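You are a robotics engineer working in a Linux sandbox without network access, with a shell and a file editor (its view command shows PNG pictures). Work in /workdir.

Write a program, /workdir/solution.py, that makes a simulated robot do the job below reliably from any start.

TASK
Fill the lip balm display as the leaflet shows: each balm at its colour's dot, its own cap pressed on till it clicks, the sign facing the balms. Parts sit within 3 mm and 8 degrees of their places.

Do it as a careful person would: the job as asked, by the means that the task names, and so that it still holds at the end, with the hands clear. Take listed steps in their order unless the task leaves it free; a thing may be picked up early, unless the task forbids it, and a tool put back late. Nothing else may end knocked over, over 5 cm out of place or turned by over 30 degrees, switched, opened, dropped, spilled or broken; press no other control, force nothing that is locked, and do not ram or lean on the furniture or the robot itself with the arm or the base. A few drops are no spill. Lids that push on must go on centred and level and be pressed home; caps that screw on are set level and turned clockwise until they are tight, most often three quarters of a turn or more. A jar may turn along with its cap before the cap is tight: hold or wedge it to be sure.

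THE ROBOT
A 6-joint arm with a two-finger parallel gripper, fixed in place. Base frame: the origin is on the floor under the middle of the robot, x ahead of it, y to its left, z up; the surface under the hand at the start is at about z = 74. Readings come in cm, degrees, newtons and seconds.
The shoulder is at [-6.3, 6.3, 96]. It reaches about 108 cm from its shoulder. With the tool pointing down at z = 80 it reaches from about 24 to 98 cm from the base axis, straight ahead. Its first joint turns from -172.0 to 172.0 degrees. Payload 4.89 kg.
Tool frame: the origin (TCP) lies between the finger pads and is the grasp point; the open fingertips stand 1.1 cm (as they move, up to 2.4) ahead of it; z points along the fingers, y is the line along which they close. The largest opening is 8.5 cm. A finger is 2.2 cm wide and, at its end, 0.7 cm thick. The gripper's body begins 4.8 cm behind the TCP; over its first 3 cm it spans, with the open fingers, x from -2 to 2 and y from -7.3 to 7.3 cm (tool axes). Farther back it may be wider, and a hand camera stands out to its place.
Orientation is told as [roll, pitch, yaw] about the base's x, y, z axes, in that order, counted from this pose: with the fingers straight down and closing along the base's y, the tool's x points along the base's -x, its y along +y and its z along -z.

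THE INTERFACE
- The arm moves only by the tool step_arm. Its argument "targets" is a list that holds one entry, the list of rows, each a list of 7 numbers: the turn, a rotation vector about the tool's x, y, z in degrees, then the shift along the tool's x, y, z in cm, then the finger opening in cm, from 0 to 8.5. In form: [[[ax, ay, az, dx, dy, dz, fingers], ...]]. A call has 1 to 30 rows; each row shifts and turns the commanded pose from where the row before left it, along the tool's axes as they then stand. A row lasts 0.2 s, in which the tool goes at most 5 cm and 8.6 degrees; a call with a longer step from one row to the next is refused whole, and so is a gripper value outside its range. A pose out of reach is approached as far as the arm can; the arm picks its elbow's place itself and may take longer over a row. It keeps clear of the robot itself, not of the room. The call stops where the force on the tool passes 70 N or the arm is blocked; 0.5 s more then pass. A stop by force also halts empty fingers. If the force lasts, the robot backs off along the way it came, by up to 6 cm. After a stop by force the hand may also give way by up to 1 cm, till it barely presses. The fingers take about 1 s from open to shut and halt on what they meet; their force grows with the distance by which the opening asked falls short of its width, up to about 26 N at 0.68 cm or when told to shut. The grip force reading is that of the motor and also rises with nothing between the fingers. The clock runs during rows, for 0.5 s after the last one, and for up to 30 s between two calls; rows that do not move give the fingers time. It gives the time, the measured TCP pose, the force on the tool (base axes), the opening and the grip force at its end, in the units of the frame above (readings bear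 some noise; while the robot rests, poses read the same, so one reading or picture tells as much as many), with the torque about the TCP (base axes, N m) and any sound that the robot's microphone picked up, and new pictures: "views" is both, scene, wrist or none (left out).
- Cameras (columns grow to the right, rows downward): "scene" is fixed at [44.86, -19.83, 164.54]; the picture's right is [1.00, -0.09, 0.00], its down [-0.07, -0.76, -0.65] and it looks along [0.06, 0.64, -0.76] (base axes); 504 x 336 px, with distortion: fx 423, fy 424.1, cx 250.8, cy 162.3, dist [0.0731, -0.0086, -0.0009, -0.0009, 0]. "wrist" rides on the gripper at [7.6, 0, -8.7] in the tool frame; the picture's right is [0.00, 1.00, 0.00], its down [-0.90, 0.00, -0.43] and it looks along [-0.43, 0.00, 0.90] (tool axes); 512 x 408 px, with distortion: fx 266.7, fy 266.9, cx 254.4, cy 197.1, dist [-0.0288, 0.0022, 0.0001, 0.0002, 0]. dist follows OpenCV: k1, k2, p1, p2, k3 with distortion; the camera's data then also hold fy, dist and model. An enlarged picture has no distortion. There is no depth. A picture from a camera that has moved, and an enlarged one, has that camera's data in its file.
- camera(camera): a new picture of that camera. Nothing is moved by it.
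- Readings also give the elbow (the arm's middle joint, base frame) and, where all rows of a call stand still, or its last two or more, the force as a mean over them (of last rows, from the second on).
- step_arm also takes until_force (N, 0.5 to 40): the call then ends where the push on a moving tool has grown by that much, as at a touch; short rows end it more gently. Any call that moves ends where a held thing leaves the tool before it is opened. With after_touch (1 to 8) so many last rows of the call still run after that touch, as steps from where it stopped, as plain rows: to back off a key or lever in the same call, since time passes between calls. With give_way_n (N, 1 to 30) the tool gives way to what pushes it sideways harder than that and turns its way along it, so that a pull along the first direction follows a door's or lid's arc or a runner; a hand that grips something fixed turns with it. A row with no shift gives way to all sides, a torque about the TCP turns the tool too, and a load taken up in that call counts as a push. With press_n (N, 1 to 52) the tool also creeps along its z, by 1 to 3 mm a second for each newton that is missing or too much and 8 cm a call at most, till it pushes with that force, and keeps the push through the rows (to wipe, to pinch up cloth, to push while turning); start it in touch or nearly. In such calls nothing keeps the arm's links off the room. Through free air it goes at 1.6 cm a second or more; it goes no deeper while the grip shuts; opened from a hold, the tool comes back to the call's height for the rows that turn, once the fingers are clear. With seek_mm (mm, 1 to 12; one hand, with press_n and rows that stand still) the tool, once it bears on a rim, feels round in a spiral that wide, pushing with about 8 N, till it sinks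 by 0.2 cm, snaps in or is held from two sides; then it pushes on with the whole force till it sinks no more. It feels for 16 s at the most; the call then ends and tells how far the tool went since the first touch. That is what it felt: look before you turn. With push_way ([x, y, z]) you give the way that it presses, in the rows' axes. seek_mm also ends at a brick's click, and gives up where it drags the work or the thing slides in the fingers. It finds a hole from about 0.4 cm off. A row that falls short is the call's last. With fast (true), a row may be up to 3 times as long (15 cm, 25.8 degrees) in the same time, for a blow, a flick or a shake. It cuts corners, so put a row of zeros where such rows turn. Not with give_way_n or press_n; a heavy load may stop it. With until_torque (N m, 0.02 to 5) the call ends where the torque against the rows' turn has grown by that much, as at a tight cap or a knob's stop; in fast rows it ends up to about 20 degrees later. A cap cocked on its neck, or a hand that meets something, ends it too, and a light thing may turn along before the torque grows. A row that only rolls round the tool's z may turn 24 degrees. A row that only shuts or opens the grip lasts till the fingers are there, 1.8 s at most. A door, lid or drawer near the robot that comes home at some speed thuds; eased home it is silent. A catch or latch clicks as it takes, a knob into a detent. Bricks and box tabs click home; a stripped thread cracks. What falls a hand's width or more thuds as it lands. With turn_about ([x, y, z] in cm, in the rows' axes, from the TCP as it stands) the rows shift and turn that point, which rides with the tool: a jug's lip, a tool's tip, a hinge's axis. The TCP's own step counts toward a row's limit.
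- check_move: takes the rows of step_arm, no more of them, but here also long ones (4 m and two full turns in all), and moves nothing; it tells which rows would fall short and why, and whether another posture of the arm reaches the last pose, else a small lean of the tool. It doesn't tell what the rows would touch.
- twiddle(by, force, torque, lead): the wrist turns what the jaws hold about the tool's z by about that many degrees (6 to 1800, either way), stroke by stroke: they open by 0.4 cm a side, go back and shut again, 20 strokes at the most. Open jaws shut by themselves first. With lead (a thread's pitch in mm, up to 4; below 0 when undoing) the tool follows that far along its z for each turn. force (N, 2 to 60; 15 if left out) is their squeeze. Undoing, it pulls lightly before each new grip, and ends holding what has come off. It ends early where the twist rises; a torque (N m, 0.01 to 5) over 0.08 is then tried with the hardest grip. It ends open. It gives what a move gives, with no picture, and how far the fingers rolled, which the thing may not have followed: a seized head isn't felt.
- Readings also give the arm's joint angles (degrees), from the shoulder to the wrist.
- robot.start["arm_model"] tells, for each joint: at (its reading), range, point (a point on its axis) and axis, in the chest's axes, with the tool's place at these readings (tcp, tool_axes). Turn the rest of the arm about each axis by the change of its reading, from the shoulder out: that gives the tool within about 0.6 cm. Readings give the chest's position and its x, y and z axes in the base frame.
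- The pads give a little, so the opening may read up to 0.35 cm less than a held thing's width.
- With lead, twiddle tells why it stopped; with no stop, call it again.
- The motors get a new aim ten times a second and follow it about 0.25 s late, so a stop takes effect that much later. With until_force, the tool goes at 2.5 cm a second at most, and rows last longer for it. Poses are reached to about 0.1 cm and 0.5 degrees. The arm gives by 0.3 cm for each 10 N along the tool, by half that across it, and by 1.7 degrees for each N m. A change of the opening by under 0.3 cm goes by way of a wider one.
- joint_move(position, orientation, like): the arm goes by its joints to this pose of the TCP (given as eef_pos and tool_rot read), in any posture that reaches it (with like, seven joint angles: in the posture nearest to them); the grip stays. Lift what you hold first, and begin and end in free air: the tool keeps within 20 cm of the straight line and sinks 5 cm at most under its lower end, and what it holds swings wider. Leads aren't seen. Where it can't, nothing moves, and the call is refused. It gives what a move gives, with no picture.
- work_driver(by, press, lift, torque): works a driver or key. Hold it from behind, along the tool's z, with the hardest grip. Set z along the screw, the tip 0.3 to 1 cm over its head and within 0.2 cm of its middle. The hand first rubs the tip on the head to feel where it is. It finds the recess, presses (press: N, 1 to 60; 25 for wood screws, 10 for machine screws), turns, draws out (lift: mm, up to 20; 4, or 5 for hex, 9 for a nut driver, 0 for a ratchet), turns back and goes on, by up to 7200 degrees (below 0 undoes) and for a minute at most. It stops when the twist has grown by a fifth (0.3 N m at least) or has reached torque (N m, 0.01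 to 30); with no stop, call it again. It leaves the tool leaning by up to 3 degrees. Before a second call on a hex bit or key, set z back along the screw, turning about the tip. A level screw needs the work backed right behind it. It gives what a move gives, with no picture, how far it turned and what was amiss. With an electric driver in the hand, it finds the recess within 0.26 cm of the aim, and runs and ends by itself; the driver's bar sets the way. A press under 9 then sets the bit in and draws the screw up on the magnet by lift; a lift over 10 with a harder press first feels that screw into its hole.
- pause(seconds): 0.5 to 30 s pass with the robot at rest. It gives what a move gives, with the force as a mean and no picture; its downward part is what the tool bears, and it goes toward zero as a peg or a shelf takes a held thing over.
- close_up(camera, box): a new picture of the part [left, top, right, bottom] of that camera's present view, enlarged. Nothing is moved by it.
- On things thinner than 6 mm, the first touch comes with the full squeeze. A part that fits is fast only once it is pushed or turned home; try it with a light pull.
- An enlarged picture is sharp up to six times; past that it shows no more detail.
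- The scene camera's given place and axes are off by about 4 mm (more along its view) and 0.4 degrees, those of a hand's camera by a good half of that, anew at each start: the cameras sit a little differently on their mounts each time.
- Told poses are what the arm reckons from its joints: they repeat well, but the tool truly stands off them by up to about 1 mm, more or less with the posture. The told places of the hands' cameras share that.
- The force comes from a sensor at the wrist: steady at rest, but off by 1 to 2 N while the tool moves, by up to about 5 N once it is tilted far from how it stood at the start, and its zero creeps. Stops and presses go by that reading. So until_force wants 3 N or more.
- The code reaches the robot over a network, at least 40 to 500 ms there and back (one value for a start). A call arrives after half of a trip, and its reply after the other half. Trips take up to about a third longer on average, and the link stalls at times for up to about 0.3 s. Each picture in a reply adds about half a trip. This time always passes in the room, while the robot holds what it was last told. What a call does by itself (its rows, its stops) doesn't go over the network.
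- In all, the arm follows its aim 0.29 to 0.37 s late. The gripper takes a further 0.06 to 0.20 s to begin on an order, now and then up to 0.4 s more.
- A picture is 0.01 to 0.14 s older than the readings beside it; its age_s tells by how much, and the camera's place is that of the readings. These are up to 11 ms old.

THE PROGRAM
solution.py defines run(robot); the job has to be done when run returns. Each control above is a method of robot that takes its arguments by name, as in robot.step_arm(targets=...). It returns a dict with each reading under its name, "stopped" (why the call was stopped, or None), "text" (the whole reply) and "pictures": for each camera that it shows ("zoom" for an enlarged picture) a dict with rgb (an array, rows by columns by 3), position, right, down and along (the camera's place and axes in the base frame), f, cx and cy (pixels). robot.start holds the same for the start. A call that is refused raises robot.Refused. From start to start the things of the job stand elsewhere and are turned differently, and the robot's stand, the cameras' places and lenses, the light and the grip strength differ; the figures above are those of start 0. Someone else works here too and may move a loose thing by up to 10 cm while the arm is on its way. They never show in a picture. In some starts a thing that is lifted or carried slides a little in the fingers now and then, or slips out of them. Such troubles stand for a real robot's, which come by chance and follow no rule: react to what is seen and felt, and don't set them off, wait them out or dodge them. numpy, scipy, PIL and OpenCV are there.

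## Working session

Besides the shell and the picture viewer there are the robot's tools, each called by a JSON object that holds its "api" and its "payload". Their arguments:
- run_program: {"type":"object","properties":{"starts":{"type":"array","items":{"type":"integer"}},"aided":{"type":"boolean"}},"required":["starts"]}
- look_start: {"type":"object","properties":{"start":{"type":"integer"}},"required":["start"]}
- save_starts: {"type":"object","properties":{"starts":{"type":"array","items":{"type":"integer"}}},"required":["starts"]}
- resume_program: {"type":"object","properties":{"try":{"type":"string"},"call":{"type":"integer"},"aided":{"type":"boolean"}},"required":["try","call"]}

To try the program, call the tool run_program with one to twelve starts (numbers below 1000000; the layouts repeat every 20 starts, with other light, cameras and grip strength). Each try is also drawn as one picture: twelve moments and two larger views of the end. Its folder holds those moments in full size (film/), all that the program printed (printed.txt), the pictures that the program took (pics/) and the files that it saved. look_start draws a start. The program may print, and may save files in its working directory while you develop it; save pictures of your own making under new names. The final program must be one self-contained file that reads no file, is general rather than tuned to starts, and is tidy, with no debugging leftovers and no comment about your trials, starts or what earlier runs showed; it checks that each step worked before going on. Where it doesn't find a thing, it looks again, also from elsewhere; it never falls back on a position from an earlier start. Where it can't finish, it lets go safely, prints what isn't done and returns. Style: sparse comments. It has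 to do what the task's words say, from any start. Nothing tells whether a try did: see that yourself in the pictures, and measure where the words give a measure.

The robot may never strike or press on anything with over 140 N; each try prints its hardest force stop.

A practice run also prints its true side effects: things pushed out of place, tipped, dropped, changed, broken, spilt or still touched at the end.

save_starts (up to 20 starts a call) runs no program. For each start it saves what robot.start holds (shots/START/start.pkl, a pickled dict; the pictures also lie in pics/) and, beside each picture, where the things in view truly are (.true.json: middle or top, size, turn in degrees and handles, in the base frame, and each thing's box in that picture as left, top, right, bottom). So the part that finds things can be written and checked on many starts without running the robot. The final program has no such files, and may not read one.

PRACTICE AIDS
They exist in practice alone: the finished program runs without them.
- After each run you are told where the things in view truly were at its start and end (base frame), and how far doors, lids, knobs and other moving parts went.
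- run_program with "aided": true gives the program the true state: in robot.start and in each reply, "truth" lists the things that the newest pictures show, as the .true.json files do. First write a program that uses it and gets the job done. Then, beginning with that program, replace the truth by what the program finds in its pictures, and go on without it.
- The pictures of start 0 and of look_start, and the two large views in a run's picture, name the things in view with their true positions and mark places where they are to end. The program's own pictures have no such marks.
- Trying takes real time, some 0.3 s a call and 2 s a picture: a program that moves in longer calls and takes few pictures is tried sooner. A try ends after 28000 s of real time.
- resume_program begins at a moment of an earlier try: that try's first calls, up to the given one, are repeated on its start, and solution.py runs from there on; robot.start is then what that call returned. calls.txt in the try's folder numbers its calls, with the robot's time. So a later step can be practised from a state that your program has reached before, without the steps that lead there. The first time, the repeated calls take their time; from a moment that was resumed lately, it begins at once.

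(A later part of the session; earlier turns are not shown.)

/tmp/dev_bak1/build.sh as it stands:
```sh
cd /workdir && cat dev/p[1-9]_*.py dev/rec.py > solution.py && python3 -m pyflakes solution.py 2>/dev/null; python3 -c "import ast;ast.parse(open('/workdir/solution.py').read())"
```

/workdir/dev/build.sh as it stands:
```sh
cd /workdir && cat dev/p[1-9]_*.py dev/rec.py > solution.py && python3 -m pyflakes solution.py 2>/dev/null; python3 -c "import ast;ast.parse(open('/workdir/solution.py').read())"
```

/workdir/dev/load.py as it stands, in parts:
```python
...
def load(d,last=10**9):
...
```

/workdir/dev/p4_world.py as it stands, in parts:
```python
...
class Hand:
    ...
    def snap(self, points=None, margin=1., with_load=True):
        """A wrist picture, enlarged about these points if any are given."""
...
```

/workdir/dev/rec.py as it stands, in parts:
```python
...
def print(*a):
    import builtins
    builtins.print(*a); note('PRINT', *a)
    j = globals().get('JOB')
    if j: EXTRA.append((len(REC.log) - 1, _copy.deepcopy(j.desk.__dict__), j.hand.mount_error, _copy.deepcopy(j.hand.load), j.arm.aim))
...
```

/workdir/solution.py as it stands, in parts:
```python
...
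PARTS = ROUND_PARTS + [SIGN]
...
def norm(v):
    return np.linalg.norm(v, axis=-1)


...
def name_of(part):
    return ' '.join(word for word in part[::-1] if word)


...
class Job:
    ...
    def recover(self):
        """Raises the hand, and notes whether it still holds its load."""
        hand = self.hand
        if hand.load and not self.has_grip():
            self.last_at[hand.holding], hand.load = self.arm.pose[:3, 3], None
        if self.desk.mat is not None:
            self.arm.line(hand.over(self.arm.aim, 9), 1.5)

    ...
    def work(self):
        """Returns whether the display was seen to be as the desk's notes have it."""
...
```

```bash
cd /workdir; cat dev/p8_job.py; cat dev/rec.py; cat dev/snap.py
```

```text
# ---------------------------------------------------------------- the job

MOST_TRIES = 12


class Job:
    def __init__(self, robot):
        self.desk = Desk()
        self.hand = Hand(robot, self.desk)
        self.arm, self.eyes, self.planner = self.hand.arm, Eyes(self.hand), Planner(self.hand)
        self.tries, self.misses, self.last_at, self.taken_at = Counter(), Counter(), {}, None

    def has_grip(self):
        return self.arm.width > .6 * THICKNESS[self.hand.holding[0]]

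    def feel(self, goal, force, stride=.08):
        """Creeps toward goal until it meets this force; returns whether it did."""
        stopped = self.arm.line(goal, stride, until_force=force)
        note('feel', bool(stopped), (goal - self.arm.pose)[:3, 3], self.arm.force)
        if self.hand.load and not self.has_grip():
            raise Trouble(f'the {name_of(self.hand.holding)} has slipped out')
        return bool(stopped)

    def choose_grasp(self, part):
        """The best grasp from which the part can be fitted or, failing that, be left somewhere better."""
        T, fallback = self.desk.loose[part], None
        for grasp in islice(self.planner.grasps(part, T), 30):
            held = in_hand(grasp.pose, T, part[0])
            fits = next(self.planner.fittings(part, held), None) is not None
            rests = not (fits or fallback) and next(self.planner.rests(part, held), None) is not None
            if (fits or rests) and self.hand.route(shifted(grasp.pose, self.planner.lead_in(part, grasp.pose))):
                if fits or T[2, 2] < .7:
                    return grasp
                fallback = grasp
        return fallback

    def go_before(self, part, grasp):
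        note('grasp', part, tool_angles(grasp.pose), grasp.opening)
        self.arm.grip(min(grasp.opening, 3.6))
        self.hand.travel(shifted(grasp.pose, self.planner.lead_in(part, grasp.pose)))
        self.arm.grip(grasp.opening)

    def approach(self, part):
        """Brings the open hand over a balm or cap; returns the grasp, corrected by a last look."""
        desk, eyes, kind = self.desk, self.eyes, part[0]
        if part not in desk.loose and not eyes.search(part, self.last_at.get(part)):
            self.tries[part] += 3
            raise Trouble(f'the {name_of(part)} is not to be seen')
        self.last_at[part] = desk.loose[part][:3, 3]
        self.arm.grip(3.2)
        for _ in range(4):
            if abs(desk.loose[part][2, 2]) < .998 and part not in eyes.ends_known:
                eyes.inspect(part)
            before, grasp = desk.loose[part], self.choose_grasp(part)
            if grasp is None:
                raise Trouble(f'no way to take the {name_of(part)}')
            self.go_before(part, grasp)
            eyes.examine(part)
            now = desk.loose[part]
            grasp = grasp._replace(pose=shifted(grasp.pose, middle_of(kind, now) - middle_of(kind, before)))
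            if (now[:3, 2] @ before[:3, 2] > 0 and is_same(kind, now, before, 1.2, 10 if kind == 'cap' else 6)
                    and self.planner.grasp_cost(part, grasp) is not None):
                return grasp
        raise Trouble(f'the {name_of(part)} does not look the same twice')

    def approach_sign(self):
        """Brings the open hand before an edge of the sign, and returns the grasp."""
        for _ in range(3):
            self.arm.grip(3.2)
            if not self.eyes.read_sign():
                self.eyes.find_sign(self.last_at.get(SIGN, self.desk.on_mat(*SIGN_HOME[:3, 3])))
                self.arm.grip(3.2)
                self.misses[SIGN] = 0 if self.eyes.read_sign() else 2
            self.last_at[SIGN] = middle_of('sign', self.desk.loose[SIGN])
            grasp = self.choose_grasp(SIGN)
            if grasp:
                self.go_before(SIGN, grasp)
                return grasp
            self.drag_sign()
        raise Trouble('no way to take the sign')

    def drag_sign(self):
        """Slides a lying sign with the fingertips until it overhangs the desk's edge."""
        hand, arm, T = self.hand, self.arm, self.desk.loose[SIGN]
        arm.grip(DRAG_OPENING)
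        corners = next((c for c in self.planner.drags(T) if hand.route(shifted(c[0], 5 * Z))), None)
        if corners is None or abs(T[2, 1]) < .7:
            raise Trouble('no way to take the sign')
        hand.travel(shifted(corners[0], 5 * Z))
        note('drag', *[apply(inverse(self.desk.mat), c[:3, 3]) for c in corners], tool_angles(corners[0]), tool_angles(corners[-1]))
        del self.desk.loose[SIGN]
        if self.feel(shifted(corners[0], -1.5 * Z), 4, .3):
            for corner in corners:
                hand.move(pose((*corner[:2, 3], arm.aim[2, 3]), corner[:3, :3]), 1., press_n=6)
                arm.take_bearings()
                note('dragged', arm.force, (arm.pose - corner)[:3, 3])
                self.last_at[SIGN] = arm.pose[:3, 3]
        hand.rise(6)

    def grasp(self, part):
        """Closes the fingers on the part; returns the pose that it had."""
        hand, arm, kind = self.hand, self.arm, part[0]
        grasp = self.approach_sign() if part == SIGN else self.approach(part)
        lead = self.planner.lead_in(part, grasp.pose)
        hand.move(shifted(grasp.pose, lead - unit(lead)))
        hand.move(shifted(grasp.pose, .5 * unit(lead)), .5, until_force=6)
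        if self.feel(grasp.pose, 4, .1):
            hand.rise(.15)
        T = self.desk.loose.pop(part)
        held = in_hand(arm.pose, T, kind)
        self.eyes.forget(part)
        for tool in grasp.lift:
            hand.move(tool, .5, until_force=8)
        arm.grip(0.)
        note('gripped', arm.width, arm.force)
        if arm.width < .15 or not -.4 < arm.width - (LENGTH if is_endwise(held) else THICKNESS)[kind] < .45:
            arm.grip(grasp.opening)
            raise Trouble(f'the {name_of(part)} is not between the fingers')
        hand.load, self.taken_at = (part, held), arm.aim
        if part != SIGN or abs(upright_tilt(held)) < MOST_TILT_TO_FIT:
            self.eyes.measure_load(supported=True)
        return T

    def let_go(self, room):
        """Opens the fingers by this much; returns the pose that the part had."""
        (part, held), self.hand.load = self.hand.load, None
        T = self.arm.pose @ held
        self.last_at[part], self.misses[part] = middle_of(part[0], T), 0
        self.arm.grip(round(min(self.arm.width + room, 8.5), 1))
        return T

    def stand_sign(self):
        """Leaves the sign loosely in the slot, to be measured there and taken anew."""
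        hand, lead = self.hand, (TRAVEL['sign'] + HOVER + .8) * Z
        above = hand.travel_to_first(shifted(T, lead) for T in self.planner.stands(hand.load[1]))
        if above is None:
            raise Trouble('no way to the slot')
        note('stand', tool_angles(above))
        T = shifted(above, -lead) @ hand.load[1]
        self.insert(SIGN, shifted(above, -lead))
        del self.desk.fitted[SIGN]
        self.desk.loose[SIGN] = T

    def set_down(self):
        hand, (part, held) = self.hand, self.hand.load
        above = hand.travel_to_first(shifted(T, 2.5 * Z) for T in self.planner.rests(part, held))
        if above is None:
            raise Trouble(f'no place to leave the {name_of(part)}')
        note('rest', tool_angles(above))
        if not self.feel(shifted(above, -1.1 * Z), 4, .3):
            self.feel(shifted(above, -3.2 * Z), 3)
        hand.rise(.05)
        self.desk.loose[part] = resting(part[0], self.let_go(1.6), self.desk.height)
        hand.rise(6)

    def line_up(self, part):
        """Holds the part over its place, as both are seen from there; returns the tool's pose for seating it."""
        hand, arm, desk = self.hand, self.arm, self.desk
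        rise = TRAVEL[part[0]] + HOVER
        for _ in range(4):
            hovers = (shifted(T, rise * desk.block[:3, 2]) for T in self.planner.fittings(*hand.load))
            if hand.travel_to_first(hovers) is None:
                return None
            for _ in range(3):
                if not self.has_grip():
                    raise Trouble(f'the {name_of(part)} has slipped out')
                self.eyes.measure_load()
                if not self.eyes.measure_place(part):
                    break
                goal, now = desk.block @ desk.home(part), arm.pose @ hand.load[1]
                change = goal[:3, :3] @ now[:3, :3].T if part == SIGN else swing(now[:3, 2], goal[:3, 2])
                skew = np.degrees(Rotation.from_matrix(change).magnitude())
                aside = norm(apply(inverse(goal), now[:3, 3])[:2])
                note('line up', skew, apply(inverse(goal), now[:3, 3]) - rise * Z)
                if skew < (.5 if part == SIGN else 2.5) and aside < .6:
                    return shifted(arm.aim, (goal - now)[:3, 3])
                if skew > 8 or aside > 1.5:
                    break
                axes = change @ arm.aim[:3, :3]
                hand.move(pose(apply(goal, rise * Z) - axes @ hand.load[1][:3, 3], axes), 1.)
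        self.misses[part] += 1
        raise Trouble(f'the {name_of(part)} will not line up')

    def push_home(self, part, seat, up):
        """Pushes the held part down until it bears or, if it is a cap, clicks."""
        is_cap = part[0] == 'cap'
        self.feel(shifted(seat, (-1.3 if is_cap else -.7) * up), 15 if is_cap else 5)
        if is_cap and not self.arm.sounds:
            self.feel(shifted(self.arm.aim, -1.2 * up), 22)

    def release(self, part, up):
        hand, arm = self.hand, self.arm
        hand.move(shifted(arm.aim, up * GIVE * max(arm.force @ up, 0)))
        self.let_go(.9)
        self.desk.fitted[part] = self.desk.home(part)
        hand.move(shifted(arm.aim, 5 * up), 1.5)
        if part != SIGN:
            self.eyes.check_fitted(part, [self.eyes.part_picture(part)])

    def insert(self, part, seat):
        hand, arm, kind = self.hand, self.arm, part[0]
        up, mouth = (self.desk.block @ self.desk.home(part))[:3, 2], TRAVEL[kind]

        def at(height):
            return shifted(seat, height * up)

        def height():
            return (arm.pose - seat)[:3, 3] @ up

        arm.sounds.clear()
        hand.move(at(max(height(), mouth + .8)), 1.)
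        if self.feel(at(mouth + .4), 5, .3) or self.feel(at(.6), 8):
            arm.seek(-up, 9)
            note('sought', height(), arm.reading['stopped'], (arm.pose - at(height()))[:3, 3])
            seat = shifted(seat, (arm.pose - at(height()))[:3, 3])
        if height() < mouth - .4:
            self.push_home(part, seat, up)
        note('seated', height(), arm.force, arm.sounds)
        if not (arm.sounds if kind == 'cap' else height() < mouth - .7):
            self.misses[part] += 1
            hand.move(at(height() + mouth + HOVER), 1.)
            raise Trouble(f'the {name_of(part)} does not go home')
        self.release(part, up)

    def advance(self, part):
        """Takes the part one step on: into its place, or onto the desk where it is easier to take."""
        desk, hand = self.desk, self.hand
        if not hand.load:
            T = self.grasp(part)
            if desk.is_home(part, T):
                self.arm.sounds.clear()
                self.push_home(part, self.arm.aim, T[:3, 2])
                self.release(part, T[:3, 2])
                return
            hand.rise(4.5 if is_upright(T) else 3)
        seat = self.line_up(part) if desk.has_home(part) and self.misses[part] < 2 else None
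        if seat is not None:
            self.insert(part, seat)
        elif part == SIGN:
            self.stand_sign()
        else:
            self.set_down()

    def check_display(self):
        views = self.eyes.sign_pictures(self.desk.block @ self.desk.home(SIGN))
        self.eyes.find_block(views)
        for part in list(self.desk.fitted):
            self.eyes.check_fitted(part, views)

    def put_back(self):
        """Returns the load to where it was taken from."""
        self.hand.travel(shifted(self.taken_at, 5 * Z))
        self.feel(self.taken_at, 5, .3)
        part = self.hand.holding
        self.desk.loose[part] = self.let_go(1.6)
        self.hand.rise(6)

    def recover(self):
        """Raises the hand, and notes whether it still holds its load."""
        hand = self.hand
        if hand.load and not self.has_grip():
            self.last_at[hand.holding], hand.load = self.arm.pose[:3, 3], None
        if self.desk.mat is not None:
            self.arm.line(hand.over(self.arm.aim, 9), 1.5)

    def attempt(self, step, *arguments):
        try:
            step(*arguments)
            return True
        except Exception as trouble:
            note('TRACE', '' if isinstance(trouble, Trouble) else __import__('traceback').format_exc())
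            print(f'setback: {trouble}')
            self.recover()
            return False

    def next_part(self):
        """Balms come first, then caps, then the sign; of each kind, those that stand and have given no trouble."""
        desk, tries = self.desk, self.tries
        left = [part for part in PARTS if part not in desk.fitted and desk.has_home(part) and tries[part] < MOST_TRIES]
        due = [part for part in left if part[0] == left[0][0]]
        return min(due, default=None, key=lambda p: (tries[p] // 3, p in desk.loose and not is_upright(desk.loose[p])))

    def work(self):
        """Returns whether the display was seen to be as the desk's notes have it."""
        if not any(self.attempt(self.eyes.survey) for _ in range(3)):
            return False
        tries = self.tries
        while tries[None] < 5:
            part = self.hand.holding or self.next_part()
            tries[part] += 1
            if part is None:
                if self.attempt(self.check_display):
                    return True
            elif tries[part] <= MOST_TRIES:
                self.attempt(self.advance, part)
            elif not self.attempt(self.put_back) and tries[part] > MOST_TRIES + 2:
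                self.lower_and_let_go()
        return False

    def lower_and_let_go(self):
        arm = self.arm
        arm.line(shifted(arm.aim, (self.desk.height - self.hand.lowest(arm.aim)) * Z), .4, until_force=5)
        self.let_go(1.6)
        self.recover()


def run(robot):
    job = Job(robot)
    checked = job.work()
    job.recover()
    left = [name_of(part) for part in PARTS if part not in job.desk.fitted]
    if left:
        print('not done: ' + ', '.join(left))
    else:
        print('the display is filled' if checked else 'all parts are placed, but the last check did not work')


import pickle as _pickle, time as _time
class _Rec:
    def __init__(s, robot):
        s.r, s.start, s.Refused, s.log = robot, robot.start, robot.Refused, []
        s.keep('start', {}, robot.start, 0)
    def keep(s, name, kw, r, dt):
        r = dict(r); r['pictures'] = {c: {k: v for k, v in p.items() if k != 'rgb'} for c, p in (r.get('pictures') or {}).items()}
        s.log.append((name, kw, r, dt))
    def __getattr__(s, name):
        def call(**kw):
            t = _time.time(); r = getattr(s.r, name)(**kw); s.keep(name, kw, r, _time.time() - t); return r
        return call
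_run = run
def run(robot):
    r = _Rec(robot); globals()['REC'] = r; t = _time.time()
    try: _run(r)
    finally:
        _pickle.dump((r.log, globals().get('EXTRA')), open('log.pkl', 'wb'))
        pics = [l[3] for l in r.log[1:] if l[2]['pictures']]
        print('WALL %.0f s, calls %d (%.0f s), pictures %d (%.0f s)' % (_time.time() - t, len(r.log), sum(l[3] for l in r.log), len(pics), sum(pics)))

def _fmt(v):
    if isinstance(v, (float, np.floating)): return '%.2f' % v
    if isinstance(v, np.ndarray): return '[' + ' '.join(_fmt(float(x)) for x in v.ravel()) + ']'
    if isinstance(v, (list, tuple)): return '(' + ' '.join(_fmt(x) for x in v) + ')'
    return str(v)
def note(*a):
    import builtins
    with open('notes.txt', 'a') as f: f.write('%d t%.0f ' % (len(REC.log) - 1, next(l[2]['t'] for l in REC.log[::-1] if 't' in l[2])) + ' '.join(_fmt(x) for x in a) + '\n')
def print(*a):
    import builtins
    builtins.print(*a); note('PRINT', *a)
    j = globals().get('JOB')
    if j: EXTRA.append((len(REC.log) - 1, _copy.deepcopy(j.desk.__dict__), j.hand.mount_error, _copy.deepcopy(j.hand.load), j.arm.aim))
import copy as _copy
EXTRA = []
_init = Job.__init__
def _keep(self, robot):
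    _init(self, robot); globals()['JOB'] = self
Job.__init__ = _keep

# dev: snapshot before the sign, and an injected drop of the sign
def _state(job):
    s=job.hand.robot.start
    start={k:s[k] for k in ('arm_model','chest position','eef_pos','tool_rot','width','force')}
    start['pictures']={c:{**{k:v for k,v in p.items() if k!='rgb'},'shape':p['rgb'].shape} for c,p in s['pictures'].items()}
    return dict(call=len(REC.log)-1+globals().get('BASE',0),start=start,desk=_copy.deepcopy(job.desk.__dict__),err=job.hand.mount_error,gains=job.hand.gains,load=job.hand.load,aim=job.arm.aim,opening=job.arm.opening,lost=dict(job.last_at),reading={k:v for k,v in job.arm.reading.items() if k!='pictures'})
SNAPS={}
def snapshot(job,name):
    SNAPS[name]=_state(job); note('SNAP',name,SNAPS[name]['call']); _pickle.dump(SNAPS,open('snap.pkl','wb'))
_advance=Job.advance
def _adv(self,part):
    if part==SIGN: snapshot(self,'sign%d'%len(SNAPS))
    _advance(self,part)
Job.advance=_adv
DROP={'at':None}
_send=Arm.send
def _bad_send(self,rows,**o):
    hand=JOB.hand
    if hand.holding==SIGN and DROP['at']!='done' and DROP.get('on'):
        if DROP['at'] is None: DROP['at']=int(np.random.default_rng(DROP.get('seed',0)+int(abs(JOB.desk.block[0,3])*1000)).integers(6,56)); note('INJECT at',DROP['at'])
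        if 'until_force' in o: DROP['at']=0
        if DROP['at']<len(rows):
            k=DROP['at']; DROP['at']='done'
            rows=[] if 'until_force' in o else rows[:k+2]
            rows=[list(r[:6])+[r[6] if i<k else 1.5] for i,r in enumerate(rows)]+[[0]*6+[1.5]]*3
            _send(self,rows); self.aim=self.pose; _send(self,[[0]*6+[0.]]); note('INJECT drop',self.pose[:3,3]); raise Trouble('injected drop')
        DROP['at']-=len(rows)
    return _send(self,rows,**o)
Arm.send=_bad_send
```

```bash
cd /workdir; cat dev/n.sh dev/show.py dev/load.py; for s in 69 75 77 80 81 82; do python3 - <<EOF
import pickle
d=pickle.load(open('runs/016_start$s/snap.pkl','rb'))
print($s,{k:(v['call'],v['load'] and v['load'][0],list(v['desk']['loose']),len(v['desk']['fitted']),list(v['lost'])) for k,v in d.items()})
EOF
done; ls runs/016_start77; sed -n '385,395p' runs/016_start77/calls.txt | cut -c1-200
```

```text
# usage: n.sh run from to [exclude-regex]
awk -v a=$2 -v b=$3 '$1>=a && $1<=b' runs/$1/notes.txt | grep -v -E " (${4:-zzz}) " | sed 's/stopped in row \([0-9]*\): /@\1 /; s/; the commanded pose is now the measured one//; s/the force on the tool changed by as much as was asked; the commanded pose now lies on the row.s line, as far along as the tool got/touch/' | cut -c1-170
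exec(open('/workdir/dev/load.py').read())
# show.py run cols idx...
log,ex=load('runs/'+sys.argv[1]); ims=[]
for i in map(int,sys.argv[3:]):
    while not log[i][2]['pictures']: i+=1
    im=list(log[i][2]['pictures'].values())[0]['rgb'].copy(); cv2.putText(im,str(i),(5,20),0,.7,(0,255,255),2); ims.append(im)
sheet(ims,int(sys.argv[2]),size=(512,408))
import pickle,glob,json,time,os,sys
for _f in sorted(glob.glob('/workdir/dev/p[1-9]_*.py')): exec(compile(open(_f).read(),_f,'exec'))
def load(d,last=10**9):
    log,extra=pickle.load(open(f'{d}/log.pkl','rb'))
    fs=[f for f in sorted(glob.glob(f'{d}/pics/*.png'),key=lambda f:int(os.path.basename(f).split('_')[0])) if not os.path.basename(f).startswith('000')]
    k=0
    for i,(n,kw,r,dt) in enumerate(log[:last]):
        for c,p in sorted(r['pictures'].items()):
            if i==0:
                st=int(d.split('start')[-1]); f=f'/workdir/shots/{st}/pics/000_{c}.png'
                if not os.path.exists(f): f=f'{d}/pics/000_{c}.png'
            else: f=fs[k]; k+=1
            p['rgb']=cv2.imread(f)[...,::-1].copy(); p['file']=f
    return log,extra
def toolpose(log,i):
    while 'eef_pos' not in log[i][2]: i-=1
    r=log[i][2]; a=r['tool_rot']; return pose(r['eef_pos'],tool_axes(a[2],-a[1],a[0])),r['width']
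def view_at(log,i,err=None):
    T,w=toolpose(log,i); return View(list(log[i][2]['pictures'].values())[0],placed(T,hand_solids(w))).corrected(np.eye(4) if err is None else err,1.)
def truth(log):
    return {t['name']:t for t in log[0][2]['truth']}
def draw(v,solids,others=(),k=1,col=(0,255,255)):
    im=cv2.resize(v.rgb,None,fx=k,fy=k,interpolation=cv2.INTER_CUBIC)
    for paint,pts,n in visible_edges(v,solids,others):
        for q in (v.project(pts)+.5)*k-.5: cv2.circle(im,(int(round(q[0])),int(round(q[1]))),1 if k>1 else 0,col,-1) if k>1 else cv2.rectangle(im,(int(round(q[0])),int(round(q[1]))),(int(round(q[0]))+1,int(round(q[1]))),col,-1)
    return im
def sheet(ims,cols,out='/workdir/pics/a.png',size=None):
    size=size or (max(i.shape[1] for i in ims),max(i.shape[0] for i in ims))
    ims=[cv2.resize(i,size,interpolation=cv2.INTER_AREA) for i in ims]; ims+=[np.zeros_like(ims[0])]*(-len(ims)%cols)
    cv2.imwrite(out,np.vstack([np.hstack(ims[i:i+cols]) for i in range(0,len(ims),cols)])[...,::-1])
69 {'sign0': (349, None, [('sign', None)], 12, [('balm', 'orange'), ('balm', 'yellow'), ('balm', 'green'), ('balm', 'blue'), ('balm', 'purple'), ('balm', 'red'), ('cap', 'orange'), ('cap', 'yellow'), ('cap', 'green'), ('cap', 'blue'), ('cap', 'purple'), ('cap', 'red')]), 'sign1': (367, None, [], 12, [('balm', 'orange'), ('balm', 'yellow'), ('balm', 'green'), ('balm', 'blue'), ('balm', 'purple'), ('balm', 'red'), ('cap', 'orange'), ('cap', 'yellow'), ('cap', 'green'), ('cap', 'blue'), ('cap', 'purple'), ('cap', 'red'), ('sign', None)])}
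75 {'sign0': (327, None, [('sign', None)], 12, [('balm', 'red'), ('balm', 'orange'), ('balm', 'yellow'), ('balm', 'green'), ('balm', 'blue'), ('balm', 'purple'), ('cap', 'red'), ('cap', 'orange'), ('cap', 'yellow'), ('cap', 'green'), ('cap', 'blue'), ('cap', 'purple')]), 'sign1': (343, None, [], 12, [('balm', 'red'), ('balm', 'orange'), ('balm', 'yellow'), ('balm', 'green'), ('balm', 'blue'), ('balm', 'purple'), ('cap', 'red'), ('cap', 'orange'), ('cap', 'yellow'), ('cap', 'green'), ('cap', 'blue'), ('cap', 'purple'), ('sign', None)])}
77 {'sign0': (373, None, [('sign', None)], 12, [('balm', 'red'), ('balm', 'yellow'), ('balm', 'green'), ('balm', 'blue'), ('balm', 'orange'), ('balm', 'purple'), ('cap', 'red'), ('cap', 'orange'), ('cap', 'yellow'), ('cap', 'green'), ('cap', 'blue'), ('cap', 'purple')]), 'sign1': (390, None, [], 12, [('balm', 'red'), ('balm', 'yellow'), ('balm', 'green'), ('balm', 'blue'), ('balm', 'orange'), ('balm', 'purple'), ('cap', 'red'), ('cap', 'orange'), ('cap', 'yellow'), ('cap', 'green'), ('cap', 'blue'), ('cap', 'purple'), ('sign', None)])}
80 {'sign0': (418, None, [('sign', None)], 12, [('balm', 'orange'), ('balm', 'yellow'), ('balm', 'green'), ('balm', 'blue'), ('balm', 'purple'), ('balm', 'red'), ('cap', 'red'), ('cap', 'yellow'), ('cap', 'green'), ('cap', 'blue'), ('cap', 'purple'), ('cap', 'orange')]), 'sign1': (434, None, [], 12, [('balm', 'orange'), ('balm', 'yellow'), ('balm', 'green'), ('balm', 'blue'), ('balm', 'purple'), ('balm', 'red'), ('cap', 'red'), ('cap', 'yellow'), ('cap', 'green'), ('cap', 'blue'), ('cap', 'purple'), ('cap', 'orange'), ('sign', None)])}
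81 {'sign0': (302, None, [('sign', None)], 12, [('balm', 'red'), ('balm', 'orange'), ('balm', 'yellow'), ('balm', 'green'), ('balm', 'blue'), ('balm', 'purple'), ('cap', 'red'), ('cap', 'orange'), ('cap', 'yellow'), ('cap', 'green'), ('cap', 'blue'), ('cap', 'purple')]), 'sign1': (318, None, [], 12, [('balm', 'red'), ('balm', 'orange'), ('balm', 'yellow'), ('balm', 'green'), ('balm', 'blue'), ('balm', 'purple'), ('cap', 'red'), ('cap', 'orange'), ('cap', 'yellow'), ('cap', 'green'), ('cap', 'blue'), ('cap', 'purple'), ('sign', None)])}
82 {'sign0': (433, None, [('sign', None)], 12, [('balm', 'red'), ('balm', 'orange'), ('balm', 'yellow'), ('balm', 'green'), ('balm', 'blue'), ('balm', 'purple'), ('cap', 'red'), ('cap', 'orange'), ('cap', 'yellow'), ('cap', 'blue'), ('cap', 'purple'), ('cap', 'green')]), 'sign1': (451, None, [], 12, [('balm', 'red'), ('balm', 'orange'), ('balm', 'yellow'), ('balm', 'green'), ('balm', 'blue'), ('balm', 'purple'), ('cap', 'red'), ('cap', 'orange'), ('cap', 'yellow'), ('cap', 'blue'), ('cap', 'purple'), ('cap', 'green'), ('sign', None)])}
calls.txt
film
film.png
log.pkl
notes.txt
pics
printed.txt
snap.pkl
solution.py
385 774.6 s close_up
386 777.0 s step_arm
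387 780.9 s step_arm
388 783.8 s step_arm
389 785.3 s step_arm
390 786.6 s step_arm
391 787.9 s step_arm
392 788.1 s camera
393 791.4 s step_arm
394 791.7 s camera
395 795.0 s step_arm
```

```bash
cd /workdir; cat > dev/resume.py <<'EOF'
# resume.py RUN:SNAP ... : dev build + embedded states; the state is picked by robot.start's pose
import sys,pickle,base64,os,zlib
os.system('sh /workdir/dev/build.sh')
states=[]
for a in sys.argv[1:]:
    run,name=a.split(':')
    s=pickle.load(open(f'/workdir/runs/{run}/snap.pkl','rb'))[name]; states.append(s); print(a,'call',s['call'])
snap=open('/workdir/dev/snap.py').read()
extra=os.environ.get('EXTRA_CODE','')
open('/workdir/solution.py','a').write(snap+f'''
import base64 as _b64, zlib as _zlib
_STATES=_pickle.loads(_zlib.decompress(_b64.b64decode({base64.b64encode(zlib.compress(pickle.dumps(states))).decode()!r})))
def _resumed(robot):
    now=robot.start
    s=min(_STATES,key=lambda s:norm(np.array(s['reading']['eef_pos'])-now['eef_pos']) if 'eef_pos' in now else 0)
    globals()['BASE']=s['call']
    start=dict(s['start']); start['pictures']={{c:{{**p,'rgb':np.zeros(p['shape'],np.uint8)}} for c,p in start['pictures'].items()}}
    robot.start=start
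    job=Job(robot)
    job.desk.__dict__.update(s['desk']); job.hand.mount_error,job.hand.gains,job.hand.load=s['err'],s['gains'],s['load']
    job.arm.aim,job.arm.opening,job.arm.reading=s['aim'],s['opening'],s['reading']; job.last_at=dict(s['lost'])
    job.eyes.survey=lambda:None
    {extra or 'pass'}
    checked=job.work(); job.recover()
    print('checked',checked,'left',[name_of(p) for p in PARTS if p not in job.desk.fitted])
_run=_resumed
''')
EOF
python3 dev/resume.py 016_start77:sign1 016_start80:sign1 016_start69:sign1 016_start75:sign1 016_start81:sign1; python3 -c "import ast;ast.parse(open('solution.py').read())"
```

```text
016_start77:sign1 call 390
016_start80:sign1 call 434
016_start69:sign1 call 367
016_start75:sign1 call 343
016_start81:sign1 call 318
```

{"api": "resume_program", "payload": {"try": "016_start77", "call": 390}}

```text
start 77: the program ran to its end; ended at 1135 s after 134 calls; force stops 0; side effects: none; picture: runs/017_start77/film.png
truly, at the start (base frame, cm): marble display block middle [44.4, 44.6, 76.1], turned 179.0 degrees; red lip balm middle [36.2, 78.7, 77.8], turned -69.0 degrees; orange lip balm middle [20.0, 78.6, 74.8], turned -134.0 degrees; yellow lip balm middle [46.9, 63.3, 77.8], turned 44.0 degrees; green lip balm middle [33.5, 55.9, 77.2], turned -51.0 degrees; blue lip balm middle [39.5, 72.9, 77.8], turned -89.0 degrees; purple lip balm middle [23.7, 62.7, 74.8], turned 136.0 degrees; header sign middle [74.9, 34.4, 79.6], turned -45.0 degrees; red balm cap middle [67.5, 33.3, 75.6], turned -36.0 degrees; orange balm cap middle [73.4, 23.2, 75.6], turned -45.0 degrees; yellow balm cap middle [63.3, 19.1, 75.0], turned -50.0 degrees; green balm cap middle [78.0, 20.2, 75.6], turned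 -112.0 degrees; blue balm cap middle [56.8, 25.1, 75.0], turned 31.0 degrees; purple balm cap middle [67.8, 20.8, 74.9], turned 139.0 degrees
truly, at the end (base frame, cm): marble display block middle [44.5, 44.5, 76.1], turned 180.0 degrees; red lip balm middle [54.3, 45.2, 79.3], turned -69.0 degrees; orange lip balm middle [50.4, 45.3, 79.2], turned 87.0 degrees; yellow lip balm middle [46.4, 45.3, 79.0], turned 44.0 degrees; green lip balm middle [42.5, 45.3, 78.9], turned -82.0 degrees; blue lip balm middle [38.4, 45.2, 78.8], turned -118.0 degrees; purple lip balm middle [34.5, 45.4, 78.6], turned 27.0 degrees; header sign middle [44.4, 41.3, 80.6], turned 180.0 degrees; red balm cap middle [54.2, 45.1, 82.0], turned -37.0 degrees; orange balm cap middle [50.3, 45.2, 81.9], turned -45.0 degrees; yellow balm cap middle [46.3, 45.2, 81.8], turned -50.0 degrees; green balm cap middle [42.4, 45.2, 81.6], turned -112.0 degrees; blue balm cap middle [38.3, 45.1, 81.5], turned 31.0 degrees; purple balm cap middle [34.4, 45.3, 81.4], turned 164.0 degrees; lip balm kit board middle [53.4, 50.3, 75.8], turned -45.0 degrees; lip balm leaflet middle [63.4, 60.3, 89.0], turned -45.0 degrees
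setback: the sign is not between the fingers
setback: the sign does not go home
checked True left []
WALL 469 s, calls 135 (449 s), pictures 22 (30 s)
```

```bash
cd /workdir; cat runs/017_start77/notes.txt | cut -c1-200
```

```text
0 t787 SNAP sign0 390
8 t802 sign search 22.47 -9.80 3 0.95 382 [61.07 21.72 74.60] [-0.05 -0.05 1.00]
13 t820 drag [25.15 -13.65 2.84] [25.15 -13.65 2.84] [30.00 -32.00 2.84] [-106.77 -0.00 0.00] [-135.12 -0.00 0.00]
14 t824 feel True [-0.05 -0.08 -1.46] [-0.40 0.50 0.90]
15 t826 dragged [0.80 2.40 6.00] [0.10 0.03 -0.11]
16 t827 dragged [1.40 2.60 6.50] [-0.00 0.03 -0.07]
17 t833 dragged [1.50 2.60 4.70] [-0.06 -0.00 -0.57]
27 t853 sign search 29.96 -32.04 3 0.90 389 [52.78 6.97 74.17] [-0.00 -0.00 1.00]
32 t872 drag [30.37 -29.75 2.21] [30.37 -29.75 2.21] [30.00 -32.00 2.21] [-131.59 -0.00 0.00] [-135.12 -0.00 0.00]
33 t876 feel True [0.04 0.01 -1.55] [0.30 0.70 0.20]
34 t878 dragged [-1.20 0.50 7.50] [-0.01 -0.03 0.03]
35 t879 dragged [0.00 -0.60 5.20] [-0.04 -0.01 0.03]
36 t881 dragged [0.70 2.60 7.10] [0.15 0.09 0.03]
46 t902 sign search 30.05 -31.83 3 0.95 341 [51.04 5.80 74.24] [0.01 -0.00 1.00]
47 t908 grasp (sign None) [-44.86 -0.31 44.89] 3.60
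53 t923 feel False [0.05 0.08 0.04] [-0.90 1.20 0.50]
57 t931 gripped 0.00 [-0.79 0.93 0.37]
58 t933 TRACE 
58 t933 PRINT setback: the sign is not between the fingers
59 t936 SNAP sign1 449
68 t952 sign search 30.07 -33.30 3 0.92 355 [51.78 6.39 74.25] [0.01 -0.00 1.00]
69 t958 grasp (sign None) [-40.77 -0.56 44.75] 3.60
75 t974 feel False [-0.02 0.09 -0.05] [-0.10 0.60 0.20]
79 t982 gripped 0.51 [-0.53 1.03 0.59]
80 t982 load 0.74 39 [0.00 -0.07 -0.01] 0.08
83 t989 stand [-0.61 -3.91 3.09]
85 t993 feel False [-0.07 0.04 -0.01] [-0.10 1.00 -0.80]
86 t997 feel True [-0.06 0.04 -0.78] [0.50 1.10 0.50]
87 t1014 sought 1.15 None [-0.31 0.37 0.01]
88 t1016 feel True [0.02 0.13 -1.85] [0.10 -0.20 0.40]
88 t1016 seated 1.15 [0.10 -0.20 0.40] ()
89 t1018 TRACE 
89 t1018 PRINT setback: the sign does not go home
90 t1021 SNAP sign2 480
91 t1023 stand [-0.61 -3.91 3.09]
93 t1027 feel False [-0.09 0.08 0.06] [-0.10 0.60 -0.70]
94 t1032 feel True [-0.10 0.03 -0.58] [0.60 0.50 0.50]
95 t1049 sought 1.05 None [0.03 0.02 0.00]
96 t1051 feel True [0.07 0.13 -1.71] [0.10 0.60 0.40]
96 t1051 seated 1.02 [0.10 0.60 0.40] ()
99 t1056 SNAP sign3 489
104 t1065 sign 5 1.00 466 0.68 [41.85 41.17 81.65]
104 t1065 grasp (sign None) [0.01 -4.78 5.71] 2.00
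109 t1079 feel False [-0.08 0.07 0.04] [0.20 0.50 -0.40]
110 t1080 gripped 0.40 [0.42 0.91 -0.43]
111 t1080 load 1.00 34 [-0.02 -0.05 0.00] 0.05
117 t1098 load 1.00 34 [0.01 0.05 -0.06] 0.16
118 t1098 block 0.81 151 [0.11 -0.01 -0.06]
118 t1098 line up 0.53 [0.17 0.15 -0.02]
120 t1100 load 1.00 34 [0.00 0.01 -0.01] 0.04
121 t1100 block 0.84 128 [0.01 -0.01 -0.01]
121 t1100 line up 0.13 [0.04 0.13 -0.05]
123 t1105 feel False [0.05 0.13 0.02] [0.50 0.20 -0.50]
124 t1110 feel False [0.01 0.09 0.03] [0.60 0.40 -0.40]
125 t1113 feel True [0.01 0.17 -0.71] [0.50 0.70 0.30]
125 t1113 seated 0.02 [0.50 0.70 0.30] ()
133 t1132 block 0.97 394 [0.02 0.03 0.05]
133 t1132 fitted (balm red) 0.82 [0.02 0.00 -0.00] 1.09
133 t1132 fitted (balm yellow) 0.70 [-0.00 -0.01 0.00] 0.55
133 t1132 fitted (balm green) 0.62 [-0.02 -0.00 -0.00] 1.04
133 t1132 fitted (balm blue) 0.68 [-0.00 0.01 -0.00] 1.21
133 t1132 fitted (balm orange) 0.62 [0.00 -0.01 0.00] 0.79
133 t1132 fitted (balm purple) 0.74 [-0.01 -0.00 -0.00] 1.38
133 t1132 fitted (cap red) 0.86 [0.02 0.04 -0.05] 0.41
133 t1132 fitted (cap orange) 0.57 [-0.01 0.04 -0.04] 0.92
133 t1132 fitted (cap yellow) 0.71 [-0.04 -0.01 -0.06] 0.96
133 t1132 fitted (cap green) 0.81 [-0.10 -0.02 -0.05] 1.95
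133 t1132 fitted (cap blue) 0.81 [-0.02 0.09 -0.05] 1.04
133 t1132 fitted (cap purple) 0.82 [-0.04 0.04 -0.04] 0.97
133 t1132 sign 1 1.00 420 0.98 [44.39 41.28 80.66]
134 t1135 PRINT checked True left ()
134 t1135 PRINT WALL 469 s, calls 135 (449 s), pictures 22 (30 s)
```

View /workdir/runs/017_start77/film.png

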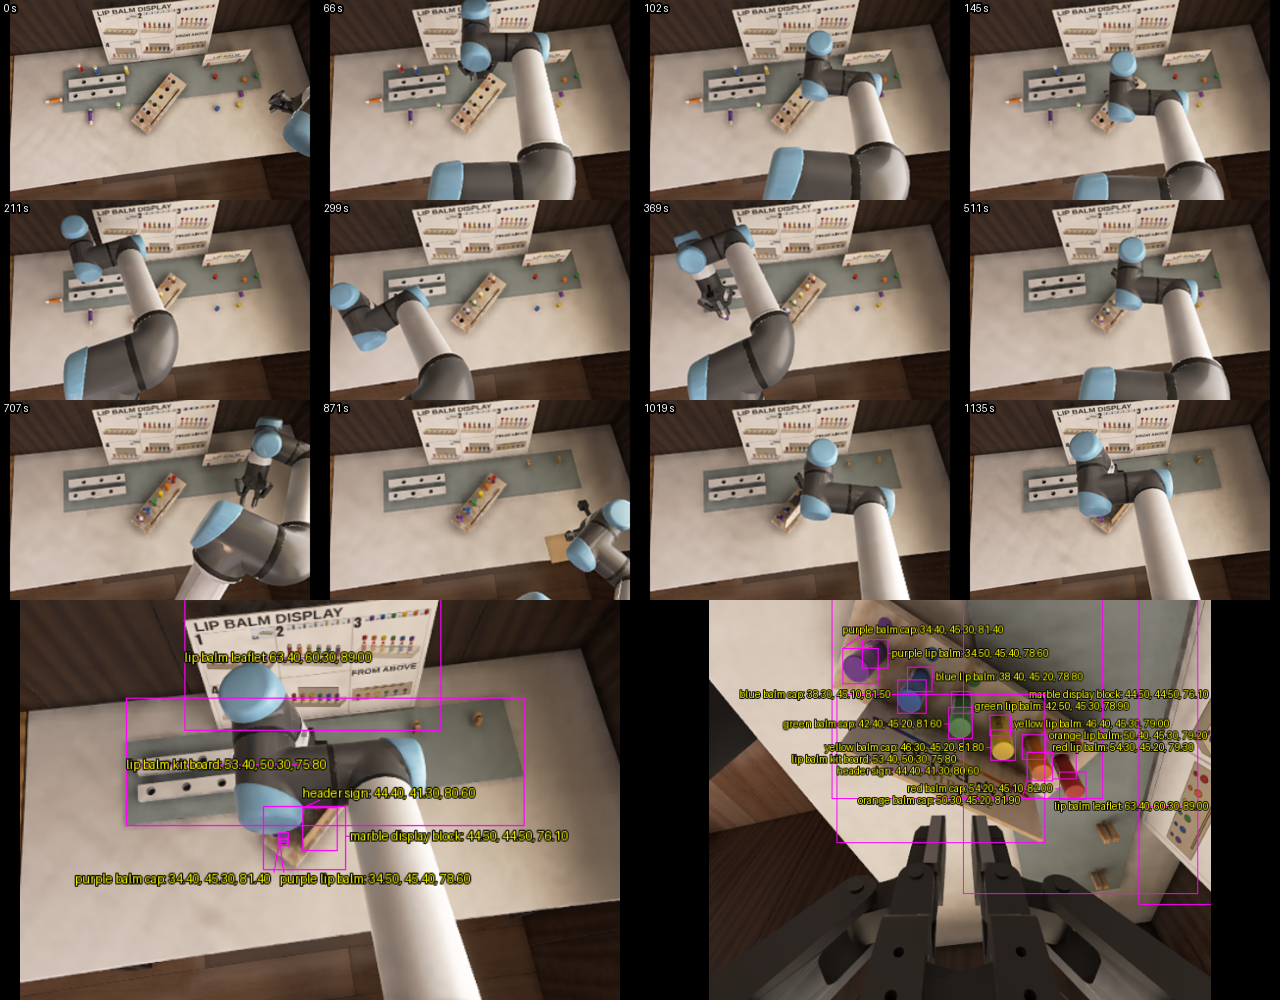

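```bash
cd /workdir; ls runs/017_start77/pics | head -50 | tr '\n' ' '; python3 - <<'EOF'
exec(open('/workdir/dev/load.py').read())
log,ex=pickle.load(open('runs/017_start77/log.pkl','rb'))
for i in list(range(50,59))+list(range(72,90)):
    n,kw,r,dt=log[i]
    if 'eef_pos' in r: print(i,n,{k:v for k,v in kw.items() if k!='targets'},len(kw.get('targets',[[]])[0]),r['eef_pos'],r['tool_rot'],r['force'],r['width'],r['stopped'] and r['stopped'][:60],r.get('heard'))
    else: print(i,n,kw)
EOF
```

```text
443_wrist.json 443_wrist.png 445_wrist.json 445_wrist.png 447_wrist.json 447_wrist.png 463_wrist.json 463_wrist.png 465_wrist.json 465_wrist.png 467_wrist.json 467_wrist.png 483_wrist.json 483_wrist.png 485_wrist.json 485_wrist.png 487_wrist.json 487_wrist.png 506_wrist.json 506_wrist.png 508_wrist.json 508_wrist.png 510_wrist.json 510_wrist.png 523_zoom.json 523_zoom.png 546_zoom.json 546_zoom.png 548_zoom.json 548_zoom.png 556_zoom.json 556_zoom.png 562_zoom.json 562_zoom.png 563_zoom.json 563_zoom.png 565_zoom.json 565_zoom.png 566_zoom.json 566_zoom.png 576_zoom.json 576_zoom.png 579_zoom.json 579_zoom.png 50 step_arm {} 3 [50.3, -4.2, 78.62] [44.9, 0.3, -45.1] [-0.3, 0.9, 0.4] 3.59 None None
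51 step_arm {} 2 [50.73, -3.72, 77.85] [44.9, 0.3, -45.1] [-0.6, 1.1, 0.7] 3.59 None None
52 step_arm {'until_force': 6} 8 [52.46, -2.0, 75.43] [44.9, 0.2, -45.1] [-0.6, 1.1, 0.8] 3.59 None None
53 step_arm {'until_force': 4} 6 [52.73, -1.76, 75.09] [44.9, 0.2, -45.1] [-0.9, 1.2, 0.5] 3.59 None None
54 step_arm {'until_force': 8} 6 [52.74, -1.74, 77.39] [44.9, 0.2, -45.1] [-0.5, 0.9, -0.1] 3.59 None None
55 step_arm {'until_force': 8} 6 [53.26, -1.25, 79.52] [44.9, 0.2, -45.1] [-0.1, 0.9, 0.2] 3.59 None None
56 step_arm {'until_force': 8} 6 [54.21, -0.35, 81.29] [44.9, 0.3, -45.1] [-0.9, 0.9, 0.4] 3.59 None None
57 step_arm {} 1 [54.21, -0.36, 81.28] [44.9, 0.3, -45.1] [-0.9, 0.8, 0.2] 0.0 None None
58 step_arm {} 1 [54.21, -0.36, 81.28] [44.9, 0.3, -45.1] [-0.9, 0.8, 0.3] 3.59 None None
72 step_arm {} 3 [49.05, -1.35, 78.69] [44.9, 0.6, -41.1] [-0.2, 0.7, 0.3] 3.55 None None
73 step_arm {} 2 [49.53, -0.82, 78.02] [44.9, 0.6, -41.1] [-0.2, 0.3, 0.4] 3.55 None None
74 step_arm {'until_force': 6} 9 [51.13, 0.98, 75.55] [44.9, 0.6, -41.1] [-0.6, 0.8, 0.4] 3.55 None None
75 step_arm {'until_force': 4} 6 [51.41, 1.25, 75.21] [44.9, 0.6, -41.1] [-0.1, 0.6, 0.2] 3.55 None None
76 step_arm {'until_force': 8} 6 [51.42, 1.31, 77.4] [44.9, 0.6, -41.1] [-0.4, 0.7, -0.2] 3.59 None None
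77 step_arm {'until_force': 8} 6 [51.94, 1.85, 79.58] [44.9, 0.6, -41.1] [-0.6, 0.6, -0.2] 3.59 None None
78 step_arm {'until_force': 8} 6 [52.8, 2.79, 81.34] [44.9, 0.6, -41.1] [-0.4, 1.1, -0.2] 3.59 None None
79 step_arm {} 1 [52.8, 2.8, 81.37] [45.2, 0.4, -41.0] [-0.4, 1.1, 1.6] 0.51 None None
80 close_up {'camera': 'wrist', 'box': [33, 0, 478, 354]}
81 step_arm {} 3 [52.8, 2.79, 84.35] [44.9, 0.5, -41.1] [-0.4, 0.6, -0.3] 0.4 None None
82 step_arm {} 2 [52.8, 2.8, 84.97] [44.9, 0.6, -41.1] [-0.5, 0.8, 0.0] 0.4 None None
83 step_arm {} 16 [45.81, 41.09, 90.3] [3.3, 3.9, -0.8] [0.1, 0.9, -1.1] 0.4 None None
84 step_arm {} 2 [45.55, 40.97, 90.29] [3.3, 3.9, -0.8] [0.3, 0.9, -0.5] 0.4 None None
85 step_arm {'until_force': 5} 7 [45.62, 40.99, 88.59] [3.3, 3.9, -0.8] [-0.1, 1.0, -0.8] 0.4 None None
86 step_arm {'until_force': 8} 22 [45.66, 41.08, 87.76] [3.3, 3.7, -0.8] [0.5, 1.1, 0.5] 0.4 stopped in row 17: the force on the tool changed by as much  None
87 step_arm {'press_n': 9, 'seek_mm': 4, 'push_way': [-0.09915430578219768, 0.002200479439096132, 0.9950696365255487]} 3 [45.27, 41.46, 87.54] [2.9, 3.7, -0.5] [-3.0, -1.3, 7.7] 0.44 None None
88 step_arm {'until_force': 5} 21 [45.31, 41.43, 87.54] [2.9, 3.6, -0.5] [0.1, -0.2, 0.4] 0.44 stopped in row 4: the force on the tool changed by as much a None
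89 step_arm {} 8 [45.24, 41.29, 90.59] [3.3, 4.0, -0.6] [0.0, 0.4, -1.0] 0.4 None None
```

```bash
cd /workdir; cat dev/t9.py | head -60; ls shots | tr '\n' ' '
```

```text
exec(open('/workdir/dev/load.py').read())
# kinematic dry run of the plans
def note(*a): pass
class R: pass
for st in (range(20) if len(sys.argv)<2 else map(int,sys.argv[1:])):
  TR={t['name']:t for t in json.load(open(glob.glob(f'shots/{st}/pics/000_scene*.true.json')[0]))['things']}
  for flip in (0,1)[:1+any(t['tilt']>45 for t in TR.values())]:
    r=R(); r.start=pickle.load(open(f'shots/{st}/start.pkl','rb'))
    job=Job(r); desk,hand,pl,arm=job.desk,job.hand,job.planner,job.arm; arm.reading=dict(arm.reading); rows=[0]
    def line(goal,stride=4,**o):
        rows[0]+=arm.steps_needed(arm.aim,goal,stride,1.8*stride if stride>1 else 3)+4; arm.aim=goal; y,t,ro=tool_angles(goal); arm.reading.update(eef_pos=goal[:3,3],tool_rot=[ro,-t,y])
    def width(w): arm.opening=w; arm.reading['width']=w
    arm.line=line
    desk.mat=pose([*(np.array(TR['header sign']['centre'][:2])-[21.55,-15.9]),74],turn(Z,-45))
    b=TR['marble display block']; desk.block=pose(np.array(b['centre'])+1.5*Z,turn(Z,b['yaw'])); desk.loose[SIGN]=desk.mat@SIGN_HOME
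    for kind,c in ROUND_PARTS:
        t=TR.get(f'{c} lip balm' if kind=='balm' else f'{c} balm cap')
        if t is None: continue
        a=turn(Z,t['yaw']+90+180*flip)@X if t['tilt']>45 else Z
        desk.loose[kind,c]=along(np.array(t['centre'])-a*LENGTH[kind]/2,a)
    out=[]; t0=time.time()
    for part in sorted(ROUND_PARTS,key=lambda p:(p[0],p in desk.loose and not is_upright(desk.loose[p])))+[SIGN]:
        n=(part[1] or ' ')[0]+part[0][0]; steps=[]
        try:
          while part in desk.loose and len(steps)<5:
            width(3.2); g=job.choose_grasp(part); width(g.opening); hand.travel(shifted(g.pose,pl.lead_in(part,g.pose))); line(g.pose)
            T=desk.loose.pop(part); hand.load=part,in_hand(g.pose,T,part[0]); width(THICKNESS[part[0]]); hand.rise(4.5 if is_upright(T) else 3); rows[0]=0
            h=hand.travel_to_first(shifted(P,(TRAVEL[part[0]]+HOVER)*Z) for P in pl.fittings(*hand.load))
            if h is None:
                if part==SIGN: raise Trouble('no way')
                h=hand.travel_to_first(shifted(P,2.5*Z) for P in pl.rests(*hand.load))
                if h is None: raise Trouble('no rest')
                desk.loose[part]=resting(part[0],shifted(h,-2.5*Z)@hand.load[1],74)
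            steps.append('%.0f>%.0f(%.0fs)'%(tool_angles(g.pose)[1],tool_angles(h)[1],rows[0]/5)); hand.load=None; hand.rise(3.5)
        except Trouble as e: steps.append('!!'+str(e)); hand.load=None; desk.loose.pop(part,None)
        if len(steps)>1 or part==SIGN or '!!' in ''.join(steps): out.append(n+':'+','.join(steps))
        desk.fitted[part]=desk.home(part)
    hand.snap=lambda *a:1
    print(st,flip,' '.join(out),'views',len(job.eyes.sign_pictures(desk.block@desk.home(SIGN))),'%.1fs'%(time.time()-t0),flush=True)
0 1 10 11 12 13 14 15 16 17 18 19 2 20 21 22 23 24 25 26 27 28 29 3 30 31 32 33 34 35 36 37 38 39 4 40 41 42 43 44 45 46 47 48 49 5 50 51 52 53 54 55 56 57 58 59 6 7 8 9 
```

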